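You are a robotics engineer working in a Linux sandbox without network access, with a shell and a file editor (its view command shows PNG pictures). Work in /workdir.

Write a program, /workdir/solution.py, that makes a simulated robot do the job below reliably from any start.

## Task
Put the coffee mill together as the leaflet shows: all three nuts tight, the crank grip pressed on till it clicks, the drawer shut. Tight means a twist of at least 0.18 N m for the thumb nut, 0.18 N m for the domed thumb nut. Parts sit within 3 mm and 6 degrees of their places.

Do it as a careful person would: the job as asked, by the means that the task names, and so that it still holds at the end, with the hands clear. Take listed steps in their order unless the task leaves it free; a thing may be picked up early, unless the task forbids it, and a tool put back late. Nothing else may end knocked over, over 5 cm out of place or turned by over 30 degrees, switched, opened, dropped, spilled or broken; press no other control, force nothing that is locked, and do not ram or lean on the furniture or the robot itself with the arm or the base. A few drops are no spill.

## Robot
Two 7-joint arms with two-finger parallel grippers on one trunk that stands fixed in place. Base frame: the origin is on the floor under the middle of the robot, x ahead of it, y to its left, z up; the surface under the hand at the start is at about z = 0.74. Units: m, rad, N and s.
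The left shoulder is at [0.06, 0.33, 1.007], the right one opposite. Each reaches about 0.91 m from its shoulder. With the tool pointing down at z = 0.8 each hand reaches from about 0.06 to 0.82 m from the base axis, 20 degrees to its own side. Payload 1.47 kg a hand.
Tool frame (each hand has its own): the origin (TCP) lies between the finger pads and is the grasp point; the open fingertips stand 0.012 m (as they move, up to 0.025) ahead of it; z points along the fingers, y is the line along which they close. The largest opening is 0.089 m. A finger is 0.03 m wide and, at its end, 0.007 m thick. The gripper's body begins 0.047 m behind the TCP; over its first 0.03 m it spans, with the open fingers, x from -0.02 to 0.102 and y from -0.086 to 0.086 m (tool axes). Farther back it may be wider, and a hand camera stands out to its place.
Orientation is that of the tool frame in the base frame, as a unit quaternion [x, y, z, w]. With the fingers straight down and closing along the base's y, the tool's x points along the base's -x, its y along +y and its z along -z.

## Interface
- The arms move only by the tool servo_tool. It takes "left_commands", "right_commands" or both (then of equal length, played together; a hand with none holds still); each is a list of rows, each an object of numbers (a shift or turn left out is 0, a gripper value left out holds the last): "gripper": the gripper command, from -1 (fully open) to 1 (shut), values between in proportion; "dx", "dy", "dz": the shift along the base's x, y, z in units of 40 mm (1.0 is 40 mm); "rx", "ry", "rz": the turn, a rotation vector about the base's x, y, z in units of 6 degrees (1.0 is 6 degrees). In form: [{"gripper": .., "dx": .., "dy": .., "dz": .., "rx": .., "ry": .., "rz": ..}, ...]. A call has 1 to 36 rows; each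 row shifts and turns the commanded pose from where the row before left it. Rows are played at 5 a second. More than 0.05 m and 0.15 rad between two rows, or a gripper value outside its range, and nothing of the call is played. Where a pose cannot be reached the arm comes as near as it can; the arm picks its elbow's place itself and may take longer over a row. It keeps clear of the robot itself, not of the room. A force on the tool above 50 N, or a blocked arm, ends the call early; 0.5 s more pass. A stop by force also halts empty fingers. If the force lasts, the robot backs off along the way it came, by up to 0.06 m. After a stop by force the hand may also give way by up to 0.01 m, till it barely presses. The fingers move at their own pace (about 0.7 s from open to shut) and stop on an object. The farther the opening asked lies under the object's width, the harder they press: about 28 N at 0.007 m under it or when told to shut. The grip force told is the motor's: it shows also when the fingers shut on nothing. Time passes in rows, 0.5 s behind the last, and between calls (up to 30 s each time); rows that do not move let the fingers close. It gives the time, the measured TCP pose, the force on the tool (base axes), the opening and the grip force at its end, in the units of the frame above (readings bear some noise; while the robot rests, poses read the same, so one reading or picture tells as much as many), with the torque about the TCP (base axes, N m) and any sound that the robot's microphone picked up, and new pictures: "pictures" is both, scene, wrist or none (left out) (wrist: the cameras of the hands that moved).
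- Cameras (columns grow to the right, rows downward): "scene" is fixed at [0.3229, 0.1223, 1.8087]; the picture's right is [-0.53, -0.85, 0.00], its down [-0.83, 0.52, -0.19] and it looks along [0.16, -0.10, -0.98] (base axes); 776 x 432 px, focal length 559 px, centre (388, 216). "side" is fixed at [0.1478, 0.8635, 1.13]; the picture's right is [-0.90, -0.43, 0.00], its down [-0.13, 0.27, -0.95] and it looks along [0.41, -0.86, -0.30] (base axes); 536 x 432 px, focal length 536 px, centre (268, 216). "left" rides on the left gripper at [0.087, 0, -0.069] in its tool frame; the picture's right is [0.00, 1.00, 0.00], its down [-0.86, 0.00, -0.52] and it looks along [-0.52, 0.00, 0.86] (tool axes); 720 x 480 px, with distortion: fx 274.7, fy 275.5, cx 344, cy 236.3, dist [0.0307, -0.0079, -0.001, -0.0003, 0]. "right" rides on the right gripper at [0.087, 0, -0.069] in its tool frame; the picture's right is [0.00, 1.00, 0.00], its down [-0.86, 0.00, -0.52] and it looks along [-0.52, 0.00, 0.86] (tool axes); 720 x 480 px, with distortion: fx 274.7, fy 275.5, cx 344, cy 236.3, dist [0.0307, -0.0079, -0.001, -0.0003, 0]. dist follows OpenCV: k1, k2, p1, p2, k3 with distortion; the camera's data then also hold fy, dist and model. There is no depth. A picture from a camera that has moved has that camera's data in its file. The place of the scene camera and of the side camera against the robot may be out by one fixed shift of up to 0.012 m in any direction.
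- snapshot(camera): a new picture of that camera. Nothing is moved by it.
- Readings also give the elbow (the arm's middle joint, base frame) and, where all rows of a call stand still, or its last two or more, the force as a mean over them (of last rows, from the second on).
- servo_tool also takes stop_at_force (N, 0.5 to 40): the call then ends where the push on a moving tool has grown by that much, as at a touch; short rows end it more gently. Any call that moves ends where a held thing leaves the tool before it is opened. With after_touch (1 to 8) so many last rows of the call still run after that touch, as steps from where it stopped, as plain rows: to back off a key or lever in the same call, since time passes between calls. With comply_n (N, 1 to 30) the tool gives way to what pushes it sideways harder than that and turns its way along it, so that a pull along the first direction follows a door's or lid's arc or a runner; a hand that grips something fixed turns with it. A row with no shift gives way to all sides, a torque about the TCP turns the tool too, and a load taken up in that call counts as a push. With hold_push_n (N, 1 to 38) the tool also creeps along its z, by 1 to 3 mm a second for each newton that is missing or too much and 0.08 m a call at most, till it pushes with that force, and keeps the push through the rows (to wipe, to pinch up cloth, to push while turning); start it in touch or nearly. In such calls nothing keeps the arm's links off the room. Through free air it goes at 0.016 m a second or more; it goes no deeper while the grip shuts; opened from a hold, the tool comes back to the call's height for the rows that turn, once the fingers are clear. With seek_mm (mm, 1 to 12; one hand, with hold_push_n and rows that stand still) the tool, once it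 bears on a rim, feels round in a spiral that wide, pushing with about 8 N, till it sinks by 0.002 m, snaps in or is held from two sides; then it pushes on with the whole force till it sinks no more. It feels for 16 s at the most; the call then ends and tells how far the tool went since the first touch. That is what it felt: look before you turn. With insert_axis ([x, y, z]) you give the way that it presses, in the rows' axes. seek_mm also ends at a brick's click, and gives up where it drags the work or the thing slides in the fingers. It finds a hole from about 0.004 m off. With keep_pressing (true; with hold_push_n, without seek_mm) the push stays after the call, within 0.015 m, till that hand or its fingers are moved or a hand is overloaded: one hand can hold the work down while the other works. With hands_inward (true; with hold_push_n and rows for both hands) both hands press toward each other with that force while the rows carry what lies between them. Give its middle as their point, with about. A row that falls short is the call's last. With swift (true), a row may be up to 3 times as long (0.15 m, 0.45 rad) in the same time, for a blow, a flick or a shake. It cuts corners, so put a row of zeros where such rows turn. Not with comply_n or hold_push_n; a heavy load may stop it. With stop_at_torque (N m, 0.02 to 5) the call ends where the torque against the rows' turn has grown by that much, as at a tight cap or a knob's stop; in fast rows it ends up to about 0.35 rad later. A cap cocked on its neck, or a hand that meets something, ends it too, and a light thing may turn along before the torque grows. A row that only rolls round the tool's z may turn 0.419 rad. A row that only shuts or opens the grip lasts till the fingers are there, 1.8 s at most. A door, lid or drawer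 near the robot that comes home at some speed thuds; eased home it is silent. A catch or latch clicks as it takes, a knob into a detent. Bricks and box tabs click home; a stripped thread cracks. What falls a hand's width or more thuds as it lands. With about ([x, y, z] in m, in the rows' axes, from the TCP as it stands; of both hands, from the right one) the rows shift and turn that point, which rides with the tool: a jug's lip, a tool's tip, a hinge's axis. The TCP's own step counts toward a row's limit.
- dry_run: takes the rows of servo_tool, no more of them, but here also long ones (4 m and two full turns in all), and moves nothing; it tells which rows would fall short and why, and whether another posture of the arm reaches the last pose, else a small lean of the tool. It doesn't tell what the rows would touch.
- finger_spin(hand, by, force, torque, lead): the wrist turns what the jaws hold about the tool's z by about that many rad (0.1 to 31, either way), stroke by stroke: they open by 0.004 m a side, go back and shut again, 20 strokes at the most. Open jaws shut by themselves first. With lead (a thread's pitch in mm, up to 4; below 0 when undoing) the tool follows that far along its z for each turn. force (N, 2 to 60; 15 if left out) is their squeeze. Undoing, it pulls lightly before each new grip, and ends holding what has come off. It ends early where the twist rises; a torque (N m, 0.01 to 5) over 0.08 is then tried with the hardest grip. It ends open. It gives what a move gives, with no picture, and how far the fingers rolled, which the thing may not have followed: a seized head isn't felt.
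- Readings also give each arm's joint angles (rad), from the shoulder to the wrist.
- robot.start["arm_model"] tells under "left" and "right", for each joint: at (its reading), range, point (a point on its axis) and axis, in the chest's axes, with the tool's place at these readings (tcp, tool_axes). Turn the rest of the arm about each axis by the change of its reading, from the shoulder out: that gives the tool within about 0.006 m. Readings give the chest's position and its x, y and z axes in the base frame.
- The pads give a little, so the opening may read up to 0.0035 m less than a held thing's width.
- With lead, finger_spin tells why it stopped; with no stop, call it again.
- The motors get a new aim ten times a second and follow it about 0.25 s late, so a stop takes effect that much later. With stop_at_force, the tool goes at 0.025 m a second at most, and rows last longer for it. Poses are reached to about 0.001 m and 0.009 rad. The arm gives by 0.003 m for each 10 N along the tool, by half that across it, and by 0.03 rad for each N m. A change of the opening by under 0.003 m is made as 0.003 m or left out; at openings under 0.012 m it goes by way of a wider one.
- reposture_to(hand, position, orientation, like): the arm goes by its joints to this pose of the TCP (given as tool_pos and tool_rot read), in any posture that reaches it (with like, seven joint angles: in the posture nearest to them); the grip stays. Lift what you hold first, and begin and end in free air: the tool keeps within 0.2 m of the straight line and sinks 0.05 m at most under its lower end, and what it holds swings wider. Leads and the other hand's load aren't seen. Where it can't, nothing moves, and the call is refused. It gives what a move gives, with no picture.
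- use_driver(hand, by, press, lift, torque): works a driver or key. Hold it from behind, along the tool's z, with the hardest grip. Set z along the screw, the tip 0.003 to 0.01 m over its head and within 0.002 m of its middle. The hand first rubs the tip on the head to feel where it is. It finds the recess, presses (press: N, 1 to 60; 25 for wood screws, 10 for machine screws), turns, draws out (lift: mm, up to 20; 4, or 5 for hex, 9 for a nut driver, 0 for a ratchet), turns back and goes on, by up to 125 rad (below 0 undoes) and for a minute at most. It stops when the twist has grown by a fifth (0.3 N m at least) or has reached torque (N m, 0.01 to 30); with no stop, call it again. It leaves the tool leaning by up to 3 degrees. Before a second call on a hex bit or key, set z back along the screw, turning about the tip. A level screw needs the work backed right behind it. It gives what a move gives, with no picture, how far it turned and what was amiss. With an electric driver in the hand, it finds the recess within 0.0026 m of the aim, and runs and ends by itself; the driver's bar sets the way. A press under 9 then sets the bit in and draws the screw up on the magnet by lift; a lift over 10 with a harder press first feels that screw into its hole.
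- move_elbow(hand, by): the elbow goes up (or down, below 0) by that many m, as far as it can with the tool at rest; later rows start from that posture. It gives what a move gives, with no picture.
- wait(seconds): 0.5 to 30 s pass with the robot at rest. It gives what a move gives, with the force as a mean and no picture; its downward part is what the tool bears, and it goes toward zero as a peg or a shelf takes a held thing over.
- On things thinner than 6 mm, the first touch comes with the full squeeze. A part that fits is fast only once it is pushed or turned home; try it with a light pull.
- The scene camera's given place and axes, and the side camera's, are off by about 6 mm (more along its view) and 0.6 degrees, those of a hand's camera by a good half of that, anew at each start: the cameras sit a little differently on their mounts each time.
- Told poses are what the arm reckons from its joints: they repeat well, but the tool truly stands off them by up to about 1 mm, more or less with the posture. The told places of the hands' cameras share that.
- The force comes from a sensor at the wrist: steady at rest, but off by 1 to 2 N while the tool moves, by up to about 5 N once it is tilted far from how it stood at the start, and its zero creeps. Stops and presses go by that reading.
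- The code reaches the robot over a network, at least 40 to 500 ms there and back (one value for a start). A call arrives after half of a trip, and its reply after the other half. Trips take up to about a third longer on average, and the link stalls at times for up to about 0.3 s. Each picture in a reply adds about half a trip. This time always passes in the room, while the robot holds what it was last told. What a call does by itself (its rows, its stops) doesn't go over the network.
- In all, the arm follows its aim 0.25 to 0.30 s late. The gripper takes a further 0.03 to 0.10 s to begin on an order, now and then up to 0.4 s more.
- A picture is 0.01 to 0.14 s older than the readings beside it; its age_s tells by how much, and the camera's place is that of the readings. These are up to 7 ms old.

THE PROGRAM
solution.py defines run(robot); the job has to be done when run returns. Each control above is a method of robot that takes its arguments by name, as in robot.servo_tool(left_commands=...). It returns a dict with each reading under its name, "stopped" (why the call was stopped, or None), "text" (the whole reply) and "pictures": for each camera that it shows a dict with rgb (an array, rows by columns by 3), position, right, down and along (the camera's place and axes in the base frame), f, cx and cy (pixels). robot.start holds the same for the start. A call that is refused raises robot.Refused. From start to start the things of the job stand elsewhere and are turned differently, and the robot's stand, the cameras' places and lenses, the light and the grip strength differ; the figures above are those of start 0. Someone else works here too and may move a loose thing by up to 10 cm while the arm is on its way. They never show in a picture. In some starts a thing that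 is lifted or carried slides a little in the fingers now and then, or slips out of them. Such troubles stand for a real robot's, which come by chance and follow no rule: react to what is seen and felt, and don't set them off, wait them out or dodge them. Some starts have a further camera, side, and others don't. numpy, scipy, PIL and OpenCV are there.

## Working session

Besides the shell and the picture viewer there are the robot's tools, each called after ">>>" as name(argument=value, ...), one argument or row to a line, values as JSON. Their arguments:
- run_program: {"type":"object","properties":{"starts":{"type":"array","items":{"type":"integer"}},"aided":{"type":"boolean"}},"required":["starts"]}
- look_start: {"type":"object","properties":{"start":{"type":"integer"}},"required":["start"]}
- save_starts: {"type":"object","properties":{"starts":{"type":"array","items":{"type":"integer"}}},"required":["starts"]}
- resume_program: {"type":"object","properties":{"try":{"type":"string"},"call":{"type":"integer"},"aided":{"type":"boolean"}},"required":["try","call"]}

Start 0 reads:
t: 0.0
left_tool_pos: [0.4394, 0.1456, 1.0326]
left_tool_rot: [0.0, 1.0, 0.0, 0.0]
left_wrist_force: [0.0, 0.0, 0.0]
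left_ft_torque: [0.0, 0.0, 0.0]
left_gripper_width: 0.0889
left_gripper_force: 0.1
left_joint angles: [1.457, -0.321, -0.88, 2.049, -0.255, 1.309, -2.471]
left_elbow: [0.093, 0.3951, 1.296]
right_tool_pos: [0.4148, -0.204, 1.0937]
right_tool_rot: [-0.001, 1.0, 0.0, 0.001]
right_wrist_force: [0.0, 0.0, 0.0]
right_ft_torque: [0.0, 0.0, 0.0]
right_gripper_width: 0.0889
right_gripper_force: 0.1
right_joint angles: [1.4, -0.545, -0.784, 2.004, -0.375, 1.545, -2.438]
right_elbow: [0.0759, -0.455, 1.2769]
chest position: [0.0001, -0.0, 1.0072]
chest axes: [[1.0, 0.0004, 0.0], [-0.0004, 1.0, 0.0], [0.0, 0.0, 1.0]]
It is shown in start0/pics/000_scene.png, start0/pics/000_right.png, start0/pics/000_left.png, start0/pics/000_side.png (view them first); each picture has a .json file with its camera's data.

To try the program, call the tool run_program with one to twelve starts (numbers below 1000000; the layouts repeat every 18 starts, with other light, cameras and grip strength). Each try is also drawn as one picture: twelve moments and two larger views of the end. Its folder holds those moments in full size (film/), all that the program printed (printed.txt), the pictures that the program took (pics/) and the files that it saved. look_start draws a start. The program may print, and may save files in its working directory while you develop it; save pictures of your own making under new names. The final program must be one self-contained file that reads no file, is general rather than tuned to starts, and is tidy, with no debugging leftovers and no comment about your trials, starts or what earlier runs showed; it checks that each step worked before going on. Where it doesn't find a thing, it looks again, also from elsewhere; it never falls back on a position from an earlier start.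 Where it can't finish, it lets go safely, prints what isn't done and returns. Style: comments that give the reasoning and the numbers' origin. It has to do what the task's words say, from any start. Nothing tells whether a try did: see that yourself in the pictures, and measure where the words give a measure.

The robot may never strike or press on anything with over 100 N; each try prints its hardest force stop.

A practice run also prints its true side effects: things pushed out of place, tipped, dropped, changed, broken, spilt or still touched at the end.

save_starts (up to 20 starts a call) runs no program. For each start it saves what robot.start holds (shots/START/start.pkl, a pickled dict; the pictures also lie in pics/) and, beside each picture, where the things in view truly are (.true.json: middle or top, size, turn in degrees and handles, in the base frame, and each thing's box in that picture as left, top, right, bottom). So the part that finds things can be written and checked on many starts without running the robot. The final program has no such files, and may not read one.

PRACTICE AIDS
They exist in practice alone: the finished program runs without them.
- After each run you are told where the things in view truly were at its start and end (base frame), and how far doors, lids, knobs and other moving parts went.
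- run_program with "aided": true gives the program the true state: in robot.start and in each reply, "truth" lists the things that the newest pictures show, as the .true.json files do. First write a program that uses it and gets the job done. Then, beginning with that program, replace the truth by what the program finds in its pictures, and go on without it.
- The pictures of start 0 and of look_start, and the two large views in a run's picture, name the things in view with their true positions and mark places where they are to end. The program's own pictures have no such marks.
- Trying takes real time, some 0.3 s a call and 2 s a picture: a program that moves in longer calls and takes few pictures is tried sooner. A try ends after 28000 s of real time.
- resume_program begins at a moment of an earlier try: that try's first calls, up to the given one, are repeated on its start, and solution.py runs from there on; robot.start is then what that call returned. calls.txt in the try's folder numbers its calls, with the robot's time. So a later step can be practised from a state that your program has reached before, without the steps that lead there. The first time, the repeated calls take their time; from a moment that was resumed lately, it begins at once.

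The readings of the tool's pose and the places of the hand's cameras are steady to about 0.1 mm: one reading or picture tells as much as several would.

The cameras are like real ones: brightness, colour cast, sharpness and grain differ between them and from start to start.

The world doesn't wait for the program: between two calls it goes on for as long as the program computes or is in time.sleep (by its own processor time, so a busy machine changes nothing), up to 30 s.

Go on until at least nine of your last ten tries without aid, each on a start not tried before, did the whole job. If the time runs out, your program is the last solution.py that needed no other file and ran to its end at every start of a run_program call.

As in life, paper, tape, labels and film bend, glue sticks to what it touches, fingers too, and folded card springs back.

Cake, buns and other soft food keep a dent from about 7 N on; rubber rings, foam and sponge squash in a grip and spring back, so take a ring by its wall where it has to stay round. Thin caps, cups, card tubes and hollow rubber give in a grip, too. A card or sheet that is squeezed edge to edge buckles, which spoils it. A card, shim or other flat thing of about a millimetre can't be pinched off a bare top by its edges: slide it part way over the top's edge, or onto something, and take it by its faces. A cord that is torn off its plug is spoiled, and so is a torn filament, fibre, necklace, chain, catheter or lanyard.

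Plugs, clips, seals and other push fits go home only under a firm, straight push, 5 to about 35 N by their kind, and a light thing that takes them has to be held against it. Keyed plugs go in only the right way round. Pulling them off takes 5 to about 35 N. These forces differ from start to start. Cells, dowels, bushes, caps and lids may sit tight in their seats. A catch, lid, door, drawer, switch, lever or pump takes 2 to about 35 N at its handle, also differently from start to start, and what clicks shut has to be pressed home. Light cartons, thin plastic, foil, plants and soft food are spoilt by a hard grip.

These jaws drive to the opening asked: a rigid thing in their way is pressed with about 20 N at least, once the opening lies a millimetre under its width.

```bash
cd /workdir; ls -laR . | head -60; nproc; free -g; python3 --version
```

```text
.:
total 16
drwxr-xr-x  4 agent agent 4096 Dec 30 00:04 .
drwxr-xr-x 22 root  root  4096 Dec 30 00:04 ..
drwxr-xr-x  2 agent agent 4096 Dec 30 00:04 pics
drwxr-xr-x  3 agent agent 4096 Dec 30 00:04 start0

./pics:
total 8
drwxr-xr-x 2 agent agent 4096 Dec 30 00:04 .
drwxr-xr-x 4 agent agent 4096 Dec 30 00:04 ..

./start0:
total 12
drwxr-xr-x 3 agent agent 4096 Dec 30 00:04 .
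drwxr-xr-x 4 agent agent 4096 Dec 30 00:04 ..
drwxr-xr-x 2 agent agent 4096 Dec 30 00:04 pics

./start0/pics:
total 1828
drwxr-xr-x 2 agent agent   4096 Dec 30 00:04 .
drwxr-xr-x 3 agent agent   4096 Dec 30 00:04 ..
-rw-r--r-- 1 agent agent    275 Jan  1  1970 000_left.json
-rw-r--r-- 1 agent agent 527473 Jan  1  1970 000_left.png
-rw-r--r-- 1 agent agent    272 Jan  1  1970 000_right.json
-rw-r--r-- 1 agent agent 395881 Jan  1  1970 000_right.png
-rw-r--r-- 1 agent agent    199 Jan  1  1970 000_scene.json
-rw-r--r-- 1 agent agent 535082 Jan  1  1970 000_scene.png
-rw-r--r-- 1 agent agent    196 Jan  1  1970 000_side.json
-rw-r--r-- 1 agent agent 381565 Jan  1  1970 000_side.png
2
               total        used        free      shared  buff/cache   available
Mem:               3           0           3           0           0           3
Swap:              0           0           0
Python 3.13.15
```

View /workdir/start0/pics/000_scene.png

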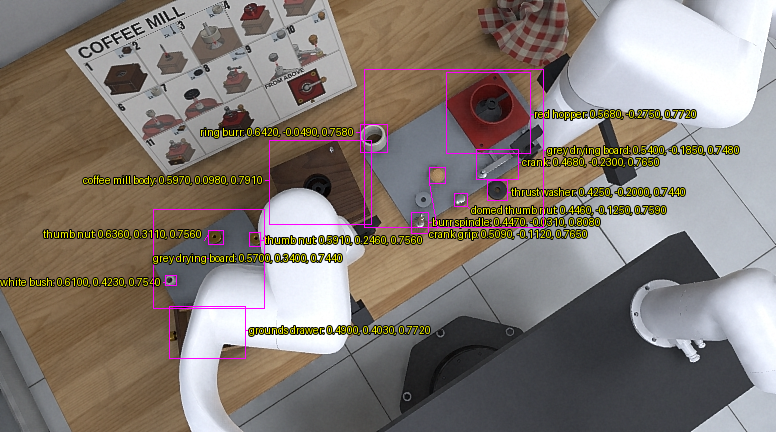

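View /workdir/start0/pics/000_right.png

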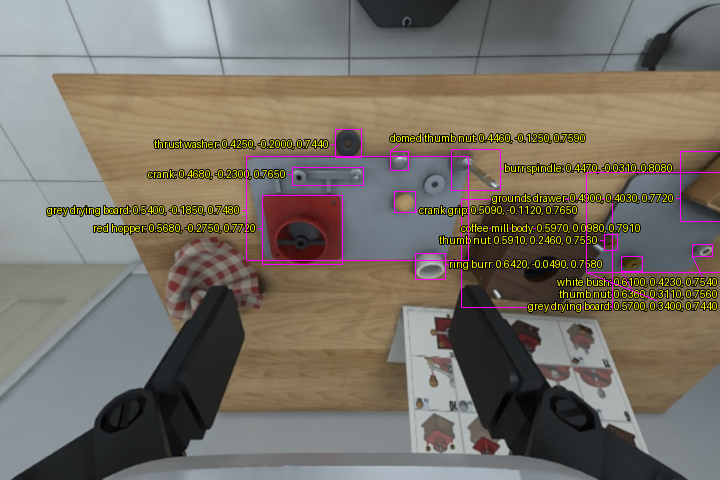

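View /workdir/start0/pics/000_left.png

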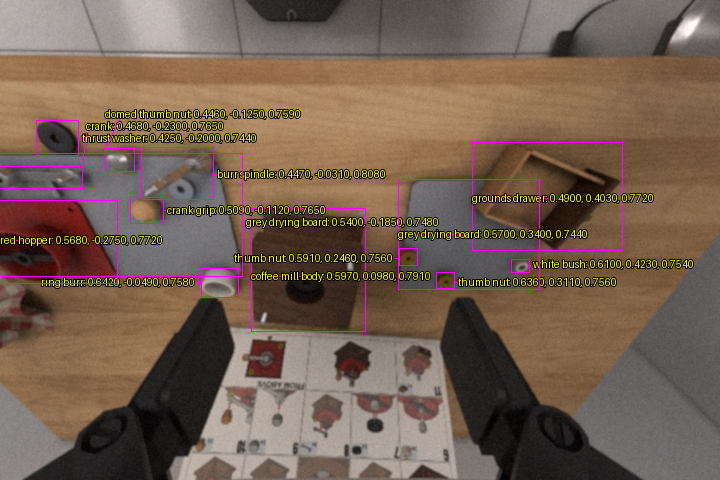

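View /workdir/start0/pics/000_side.png

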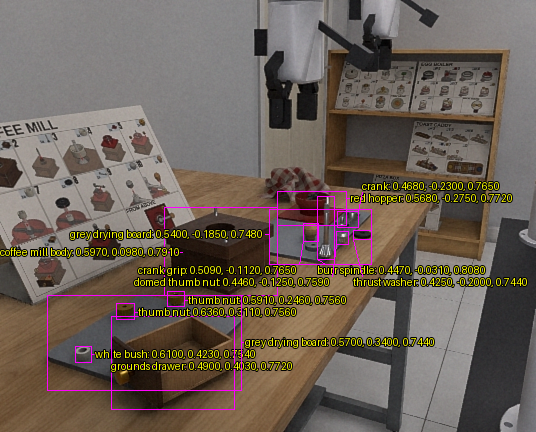

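>>> save_starts(
  starts=[0,1,2,3,4,5,6,7,8,9,10,11,12,13,14,15,16,17],
)

```text
shots/0: start.pkl, pics/000_scene.true.json, pics/000_right.true.json, pics/000_left.true.json, pics/000_side.true.json
shots/1: start.pkl, pics/000_scene.true.json, pics/000_right.true.json, pics/000_left.true.json, pics/000_side.true.json
shots/2: start.pkl, pics/000_scene.true.json, pics/000_right.true.json, pics/000_left.true.json, pics/000_side.true.json
shots/3: start.pkl, pics/000_scene.true.json, pics/000_right.true.json, pics/000_left.true.json, pics/000_side.true.json
shots/4: start.pkl, pics/000_scene.true.json, pics/000_right.true.json, pics/000_left.true.json, pics/000_side.true.json
shots/5: start.pkl, pics/000_scene.true.json, pics/000_right.true.json, pics/000_left.true.json, pics/000_side.true.json
shots/6: start.pkl, pics/000_scene.true.json, pics/000_right.true.json, pics/000_left.true.json, pics/000_side.true.json
shots/7: start.pkl, pics/000_scene.true.json, pics/000_right.true.json, pics/000_left.true.json, pics/000_side.true.json
shots/8: start.pkl, pics/000_scene.true.json, pics/000_right.true.json, pics/000_left.true.json, pics/000_side.true.json
shots/9: start.pkl, pics/000_scene.true.json, pics/000_right.true.json, pics/000_left.true.json, pics/000_side.true.json
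shots/10: start.pkl, pics/000_scene.true.json, pics/000_right.true.json, pics/000_left.true.json, pics/000_side.true.json
shots/11: start.pkl, pics/000_scene.true.json, pics/000_right.true.json, pics/000_left.true.json, pics/000_side.true.json
shots/12: start.pkl, pics/000_scene.true.json, pics/000_right.true.json, pics/000_left.true.json, pics/000_side.true.json
shots/13: start.pkl, pics/000_scene.true.json, pics/000_right.true.json, pics/000_left.true.json, pics/000_side.true.json
shots/14: start.pkl, pics/000_scene.true.json, pics/000_right.true.json, pics/000_left.true.json, pics/000_side.true.json
shots/15: start.pkl, pics/000_scene.true.json, pics/000_right.true.json, pics/000_left.true.json, pics/000_side.true.json
shots/16: start.pkl, pics/000_scene.true.json, pics/000_right.true.json, pics/000_left.true.json, pics/000_side.true.json
shots/17: start.pkl, pics/000_scene.true.json, pics/000_right.true.json, pics/000_left.true.json, pics/000_side.true.json
```

```bash
cd /workdir; cat start0/pics/*.json; echo; ls shots shots/0 shots/0/*; pip list 2>/dev/null
```

```text
{"position": [0.3521, 0.1462, 1.1011], "right": [-0.0017, 1.0, -0.0002], "down": [0.8557, 0.0016, 0.5175], "along": [0.5175, 0.0007, -0.8557], "f": 274.7, "cx": 344.0, "cy": 236.3, "fy": 275.5, "dist": [0.0307, -0.0079, -0.001, -0.0003, 0], "model": "radial", "age_s": 0.039}{"position": [0.328, -0.2032, 1.1634], "right": [-0.0031, 1.0, -0.0006], "down": [0.8549, 0.003, 0.519], "along": [0.519, 0.0011, -0.8549], "f": 274.7, "cx": 344.0, "cy": 236.3, "fy": 275.5, "dist": [0.0307, -0.0079, -0.001, -0.0003, 0], "model": "radial", "age_s": 0.026}{"position": [0.3229, 0.1223, 1.8087], "right": [-0.5326, -0.8464, 0.0], "down": [-0.8306, 0.5226, -0.1924], "along": [0.1628, -0.1024, -0.9813], "f": 559.4, "cx":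 388.0, "cy": 216.0, "age_s": 0.014}{"position": [0.1478, 0.8635, 1.13], "right": [-0.904, -0.4276, 0.0], "down": [-0.1297, 0.2741, -0.9529], "along": [0.4074, -0.8614, -0.3033], "f": 536.1, "cx": 268.0, "cy": 216.0, "age_s": 0.025}
shots/0/start.pkl

shots:
0
1
10
11
12
13
14
15
16
17
2
3
4
5
6
7
8
9

shots/0:
pics
start.pkl

shots/0/pics:
000_left.json
000_left.png
000_left.true.json
000_right.json
000_right.png
000_right.true.json
000_scene.json
000_scene.png
000_scene.true.json
000_side.json
000_side.png
000_side.true.json
```

```bash
cd /workdir; mkdir -p dev view; cat > dev/sheet.py <<'E'
import pickle,numpy as np,cv2,json
for k in range(3):
    ims=[]
    for s in range(6*k,6*k+6):
        d=pickle.load(open(f'shots/{s}/start.pkl','rb'))
        im=d['pictures']['scene']['rgb'][:,:,::-1].copy()
        cv2.putText(im,str(s),(10,30),0,1,(0,255,255),2)
        ims.append(im)
        print(s,im.shape,list(d['pictures']),d['pictures']['scene']['position'],d['pictures']['scene']['along'],d['pictures']['scene']['f'],d['left_tool_pos'],d['right_tool_pos'],d['chest position'],d['pictures']['left']['f'])
    ims=[cv2.resize(i,(776,432)) for i in ims]
    cv2.imwrite(f'view/scenes{k}.png',np.vstack([np.hstack(ims[i:i+2]) for i in (0,2,4)]))
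E
python3 dev/sheet.py
python3 - <<'E'
import json,glob
for s in range(18):
    T={}
    for f in glob.glob(f'/workdir/shots/{s}/pics/*.true.json'):
        for t in json.load(open(f))['things']:
            T[(t['name'],tuple(t['centre']))]=t
    print('start',s)
    for k in sorted(T):
        t=T[k]; print('   ',t['name'],t['centre'],t['size'],t['yaw'],t['tilt'],t['foot_top_z'],{a:b for a,b in t.items() if a not in('name','centre','size','yaw','tilt','foot_top_z','box')} or '')
    if s>4: break
E
```

```text
0 (432, 776, 3) ['scene', 'right', 'left', 'side'] [0.3229 0.1223 1.8087] [ 0.1628 -0.1024 -0.9813] 559.4 [0.4394, 0.1456, 1.0326] [0.4148, -0.204, 1.0937] [0.0001, -0.0, 1.0072] 274.7
1 (432, 776, 3) ['scene', 'right', 'left', 'side'] [0.277  0.1966 1.8194] [ 0.28   -0.0456 -0.9589] 593.5 [0.4166, 0.2776, 1.0277] [0.4347, -0.1579, 1.0246] [-0.0001, 0.0, 1.007] 274.7
2 (432, 776, 3) ['scene', 'right', 'left', 'side'] [0.3308 0.1699 1.7998] [ 0.2819 -0.16   -0.946 ] 550.4 [0.416, 0.2024, 1.0891] [0.4164, -0.202, 1.0353] [0.0, 0.0, 1.0069] 274.7
3 (432, 776, 3) ['scene', 'right', 'left', 'side'] [0.1834 0.2209 2.1461] [ 0.2392 -0.1585 -0.9579] 593.5 [0.3722, 0.1206, 1.092] [0.3417, -0.1911, 1.1286] [-0.0001, -0.0001, 1.0069] 274.7
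4 (432, 776, 3) ['scene', 'right', 'left', 'side'] [0.4166 0.3338 1.8278] [ 0.2268 -0.2217 -0.9484] 546.7 [0.4346, 0.2336, 1.0294] [0.5177, -0.0907, 1.0327] [0.0001, -0.0, 1.0072] 274.7
5 (432, 776, 3) ['scene', 'right', 'left', 'side'] [0.6092 0.4224 1.7837] [-0.0304 -0.2805 -0.9594] 403.9 [0.4578, 0.2752, 1.0353] [0.3863, -0.0654, 1.0563] [0.0, -0.0002, 1.0072] 274.7
6 (432, 776, 3) ['scene', 'right', 'left', 'side'] [0.3235 0.3389 1.8045] [ 0.2882 -0.2025 -0.9359] 593.5 [0.3884, 0.2518, 1.0899] [0.3764, -0.1065, 1.0756] [-0.0, -0.0001, 1.0069] 274.7
7 (432, 776, 3) ['scene', 'right', 'left', 'side'] [0.6419 0.0293 1.8374] [-0.1187 -0.0051 -0.9929] 546.6 [0.3501, 0.1762, 1.1177] [0.4424, -0.1367, 1.0486] [-0.0001, 0.0001, 1.007] 274.7
8 (432, 776, 3) ['scene', 'right', 'left', 'side'] [0.6869 0.2579 1.7934] [-0.254  -0.152  -0.9552] 564.8 [0.4281, 0.1756, 1.0447] [0.3639, -0.1464, 1.0847] [0.0001, -0.0, 1.0071] 274.7
9 (432, 776, 3) ['scene', 'right', 'left', 'side'] [0.3169 0.2825 1.8067] [ 0.17   -0.1196 -0.9781] 539.4 [0.3813, 0.2624, 1.1105] [0.378, -0.1024, 1.0611] [0.0001, 0.0001, 1.0069] 274.7
10 (432, 776, 3) ['scene', 'right', 'left', 'side'] [0.0893 0.1935 2.1297] [ 0.2408 -0.1653 -0.9564] 593.5 [0.4384, 0.1486, 1.0327] [0.396, -0.2392, 1.0986] [-0.0002, -0.0, 1.007] 274.7
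11 (432, 776, 3) ['scene', 'right', 'left', 'side'] [0.6671 0.206  1.8289] [-0.1535 -0.0999 -0.9831] 487.6 [0.4586, 0.2404, 1.0854] [0.4377, -0.1512, 1.0534] [0.0001, -0.0, 1.007] 274.7
12 (432, 776, 3) ['scene', 'right', 'left', 'side'] [0.4014 0.2563 1.7816] [ 0.1993 -0.1838 -0.9625] 532.9 [0.3467, 0.1818, 1.1167] [0.371, -0.1254, 1.125] [-0.0002, 0.0002, 1.0071] 274.7
13 (432, 776, 3) ['scene', 'right', 'left', 'side'] [0.603  0.1173 1.8232] [-0.1773  0.0039 -0.9842] 504.0 [0.3455, 0.1846, 1.1178] [0.3693, -0.1291, 1.0825] [0.0, 0.0, 1.007] 274.7
14 (432, 776, 3) ['scene', 'right', 'left', 'side'] [0.3197 0.2228 1.772 ] [ 0.2729 -0.1707 -0.9468] 593.5 [0.411, 0.2123, 1.0287] [0.3634, -0.1474, 1.0869] [-0.0001, 0.0, 1.007] 274.7
15 (432, 776, 3) ['scene', 'right', 'left', 'side'] [0.2551 0.2744 1.7518] [ 0.3907 -0.1291 -0.9114] 593.5 [0.3704, 0.2773, 1.1225] [0.4544, -0.0868, 1.0285] [0.0003, -0.0001, 1.0068] 274.7
16 (432, 776, 3) ['scene', 'right', 'left', 'side'] [ 0.386  -0.1163  1.8159] [ 0.1683  0.0787 -0.9826] 475.9 [0.4414, 0.1392, 1.0217] [0.3375, -0.1991, 1.1189] [-0.0002, -0.0001, 1.0071] 274.7
17 (432, 776, 3) ['scene', 'right', 'left', 'side'] [0.1181 0.2865 2.1417] [ 0.3181 -0.1115 -0.9415] 593.5 [0.3367, 0.1996, 1.1286] [0.4394, -0.1446, 1.0258] [0.0, -0.0001, 1.007] 274.7
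start 0
    burr spindle [0.447, -0.031, 0.808] [0.032, 0.032, 0.12] -178.0 0 [0.748, 0.867] 
    coffee mill body [0.597, 0.098, 0.791] [0.145, 0.145, 0.102] 82.0 0 [0.74, 0.842] 
    crank [0.468, -0.23, 0.765] [0.106, 0.022, 0.019] 92.0 8 [0.748, 0.782] 
    crank grip [0.509, -0.112, 0.765] [0.03, 0.03, 0.034] 163.0 0 [0.748, 0.782] 
    domed thumb nut [0.446, -0.125, 0.759] [0.025, 0.025, 0.022] 116.0 0 [0.748, 0.77] 
    grey drying board [0.54, -0.185, 0.748] [0.34, 0.19, 0.017] -90.0 0 [0.74, 0.757] 
    grey drying board [0.57, 0.34, 0.744] [0.2, 0.19, 0.008] -90.0 0 [0.74, 0.748] 
    grounds drawer [0.49, 0.403, 0.772] [0.102, 0.134, 0.048] 159.0 0 [0.748, 0.796] 
    red hopper [0.568, -0.275, 0.772] [0.128, 0.128, 0.048] -90.0 0 [0.748, 0.796] 
    ring burr [0.642, -0.049, 0.758] [0.05, 0.05, 0.024] 78.0 17 [0.738, 0.779] 
    thrust washer [0.425, -0.2, 0.744] [0.038, 0.038, 0.008] -95.0 0 [0.74, 0.748] 
    thumb nut [0.591, 0.246, 0.756] [0.025, 0.025, 0.016] -65.0 0 [0.748, 0.764] 
    thumb nut [0.636, 0.311, 0.756] [0.025, 0.025, 0.016] -63.0 0 [0.748, 0.764] 
    white bush [0.61, 0.423, 0.754] [0.018, 0.018, 0.012] 25.0 0 [0.748, 0.76] 
start 1
    burr spindle [0.515, 0.064, 0.808] [0.032, 0.032, 0.12] 31.0 0 [0.748, 0.867] 
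    coffee mill body [0.638, 0.201, 0.791] [0.145, 0.145, 0.102] -88.0 0 [0.74, 0.842] 
    crank [0.483, -0.156, 0.753] [0.106, 0.022, 0.019] 88.0 21 [0.74, 0.767] 
    crank grip [0.709, -0.069, 0.757] [0.03, 0.03, 0.034] -76.0 0 [0.74, 0.774] 
    domed thumb nut [0.473, 0.001, 0.751] [0.025, 0.025, 0.022] 63.0 0 [0.74, 0.762] 
    grey drying board [0.59, -0.085, 0.748] [0.34, 0.19, 0.017] -90.0 0 [0.74, 0.757] 
    grey drying board [0.629, 0.468, 0.744] [0.2, 0.19, 0.008] -84.0 0 [0.74, 0.748] 
    grounds drawer [0.692, 0.53, 0.772] [0.102, 0.134, 0.048] -46.0 0 [0.748, 0.796] 
    red hopper [0.618, -0.175, 0.772] [0.128, 0.128, 0.048] -90.0 0 [0.748, 0.796] 
    ring burr [0.621, 0.024, 0.76] [0.05, 0.05, 0.024] 170.0 0 [0.748, 0.772] 
    thrust washer [0.65, -0.056, 0.752] [0.038, 0.038, 0.008] 96.0 0 [0.748, 0.756] 
    thumb nut [0.568, 0.543, 0.756] [0.025, 0.025, 0.016] 102.0 0 [0.748, 0.764] 
    thumb nut [0.66, 0.32, 0.748] [0.025, 0.025, 0.016] -27.0 0 [0.74, 0.756] 
    white bush [0.529, 0.438, 0.75] [0.018, 0.018, 0.012] 108.0 34 [0.739, 0.761] 
start 2
    burr spindle [0.546, -0.011, 0.8] [0.032, 0.032, 0.12] 163.0 0 [0.74, 0.859] 
    coffee mill body [0.66, 0.114, 0.791] [0.145, 0.145, 0.102] 108.0 0 [0.74, 0.842] 
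    crank [0.549, -0.136, 0.754] [0.106, 0.022, 0.019] 95.0 32 [0.739, 0.768] 
    crank grip [0.655, -0.172, 0.765] [0.03, 0.03, 0.034] 170.0 0 [0.748, 0.782] 
    domed thumb nut [0.523, -0.258, 0.751] [0.025, 0.025, 0.022] -114.0 173 [0.738, 0.764] 
    grey drying board [0.656, -0.193, 0.748] [0.34, 0.19, 0.017] -91.0 0 [0.74, 0.757] 
    grounds drawer [0.601, 0.403, 0.772] [0.102, 0.134, 0.048] 104.0 0 [0.748, 0.796] 
    red hopper [0.683, -0.284, 0.772] [0.128, 0.128, 0.048] -91.0 0 [0.748, 0.796] 
    ring burr [0.695, -0.031, 0.76] [0.05, 0.05, 0.024] 13.0 0 [0.748, 0.772] 
    thrust washer [0.742, -0.146, 0.752] [0.038, 0.038, 0.008] 116.0 0 [0.748, 0.756] 
    thumb nut [0.609, 0.301, 0.756] [0.025, 0.025, 0.016] 164.0 0 [0.748, 0.764] 
    thumb nut [0.75, 0.378, 0.756] [0.025, 0.025, 0.016] 80.0 0 [0.748, 0.764] 
    white bush [0.747, 0.336, 0.754] [0.018, 0.018, 0.012] -97.0 0 [0.748, 0.76] 
start 3
    burr spindle [0.464, -0.033, 0.808] [0.032, 0.032, 0.12] -80.0 0 [0.748, 0.867] 
    coffee mill body [0.604, 0.097, 0.791] [0.145, 0.145, 0.102] 167.0 0 [0.74, 0.842] 
    crank [0.454, -0.279, 0.764] [0.106, 0.022, 0.019] -96.0 0 [0.755, 0.774] 
    crank grip [0.446, -0.192, 0.765] [0.03, 0.03, 0.034] -10.0 0 [0.748, 0.782] 
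    domed thumb nut [0.508, -0.16, 0.759] [0.025, 0.025, 0.022] -100.0 0 [0.748, 0.77] 
    grey drying board [0.522, -0.203, 0.748] [0.34, 0.19, 0.017] -96.0 0 [0.74, 0.757] 
    grounds drawer [0.625, 0.41, 0.772] [0.102, 0.134, 0.048] -70.0 0 [0.748, 0.796] 
    red hopper [0.541, -0.295, 0.772] [0.128, 0.128, 0.048] -96.0 0 [0.748, 0.796] 
    ring burr [0.577, -0.044, 0.76] [0.05, 0.05, 0.024] 65.0 0 [0.748, 0.772] 
    thrust washer [0.575, -0.168, 0.752] [0.038, 0.038, 0.008] -96.0 0 [0.748, 0.756] 
    thumb nut [0.507, 0.385, 0.756] [0.025, 0.025, 0.016] -12.0 0 [0.748, 0.764] 
    thumb nut [0.575, 0.282, 0.756] [0.025, 0.025, 0.016] -13.0 0 [0.748, 0.764] 
    white bush [0.5, 0.443, 0.754] [0.018, 0.018, 0.012] 64.0 0 [0.748, 0.76] 
start 4
    burr spindle [0.583, 0.04, 0.8] [0.032, 0.032, 0.12] 6.0 0 [0.74, 0.859] 
    coffee mill body [0.741, 0.214, 0.791] [0.145, 0.145, 0.102] -114.0 0 [0.74, 0.842] 
    crank [0.561, -0.114, 0.754] [0.106, 0.022, 0.019] 161.0 5 [0.74, 0.768] 
    crank grip [0.685, -0.08, 0.765] [0.03, 0.03, 0.034] 75.0 0 [0.748, 0.782] 
    domed thumb nut [0.61, -0.02, 0.759] [0.025, 0.025, 0.022] 76.0 0 [0.748, 0.77] 
    grey drying board [0.693, -0.093, 0.748] [0.34, 0.19, 0.017] -90.0 0 [0.74, 0.757] 
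    grey drying board [0.7, 0.438, 0.744] [0.2, 0.19, 0.008] -88.0 0 [0.74, 0.748] 
    grounds drawer [0.761, 0.514, 0.772] [0.102, 0.134, 0.048] -158.0 0 [0.748, 0.796] 
    red hopper [0.721, -0.183, 0.772] [0.128, 0.128, 0.048] -90.0 0 [0.748, 0.796] 
    ring burr [0.714, 0.015, 0.76] [0.05, 0.05, 0.024] 13.0 0 [0.748, 0.772] 
    thrust washer [0.799, -0.041, 0.749] [0.038, 0.038, 0.008] 141.0 16 [0.738, 0.76] 
    thumb nut [0.627, 0.487, 0.756] [0.025, 0.025, 0.016] 152.0 0 [0.748, 0.764] 
    thumb nut [0.668, 0.34, 0.756] [0.025, 0.025, 0.016] -159.0 0 [0.748, 0.764] 
    white bush [0.616, 0.343, 0.754] [0.018, 0.018, 0.012] -126.0 0 [0.748, 0.76] 
start 5
    burr spindle [0.464, 0.092, 0.8] [0.032, 0.032, 0.12] -126.0 0 [0.74, 0.859] 
    coffee mill body [0.633, 0.224, 0.791] [0.145, 0.145, 0.102] 47.0 0 [0.74, 0.842] 
    crank [0.5, -0.172, 0.764] [0.106, 0.022, 0.019] -86.0 0 [0.755, 0.774] 
    crank grip [0.478, -0.036, 0.765] [0.03, 0.03, 0.034] 28.0 0 [0.748, 0.782] 
    domed thumb nut [0.451, -0.143, 0.752] [0.025, 0.025, 0.022] 176.0 9 [0.739, 0.765] 
    grey drying board [0.554, -0.086, 0.748] [0.34, 0.19, 0.017] -86.0 0 [0.74, 0.757] 
    grey drying board [0.572, 0.453, 0.744] [0.2, 0.19, 0.008] -91.0 0 [0.74, 0.748] 
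    grounds drawer [0.521, 0.496, 0.772] [0.102, 0.134, 0.048] -109.0 0 [0.748, 0.796] 
    red hopper [0.589, -0.174, 0.772] [0.128, 0.128, 0.048] -86.0 0 [0.748, 0.796] 
    ring burr [0.658, 0.07, 0.756] [0.05, 0.05, 0.024] 158.0 11 [0.738, 0.775] 
    thrust washer [0.556, 0.002, 0.752] [0.038, 0.038, 0.008] 9.0 0 [0.748, 0.756] 
    thumb nut [0.638, 0.528, 0.756] [0.025, 0.025, 0.016] -110.0 0 [0.748, 0.764] 
    thumb nut [0.682, 0.385, 0.752] [0.025, 0.025, 0.016] -95.0 90 [0.737, 0.767] 
    white bush [0.468, 0.368, 0.75] [0.018, 0.018, 0.012] 59.0 35 [0.738, 0.762] 
```

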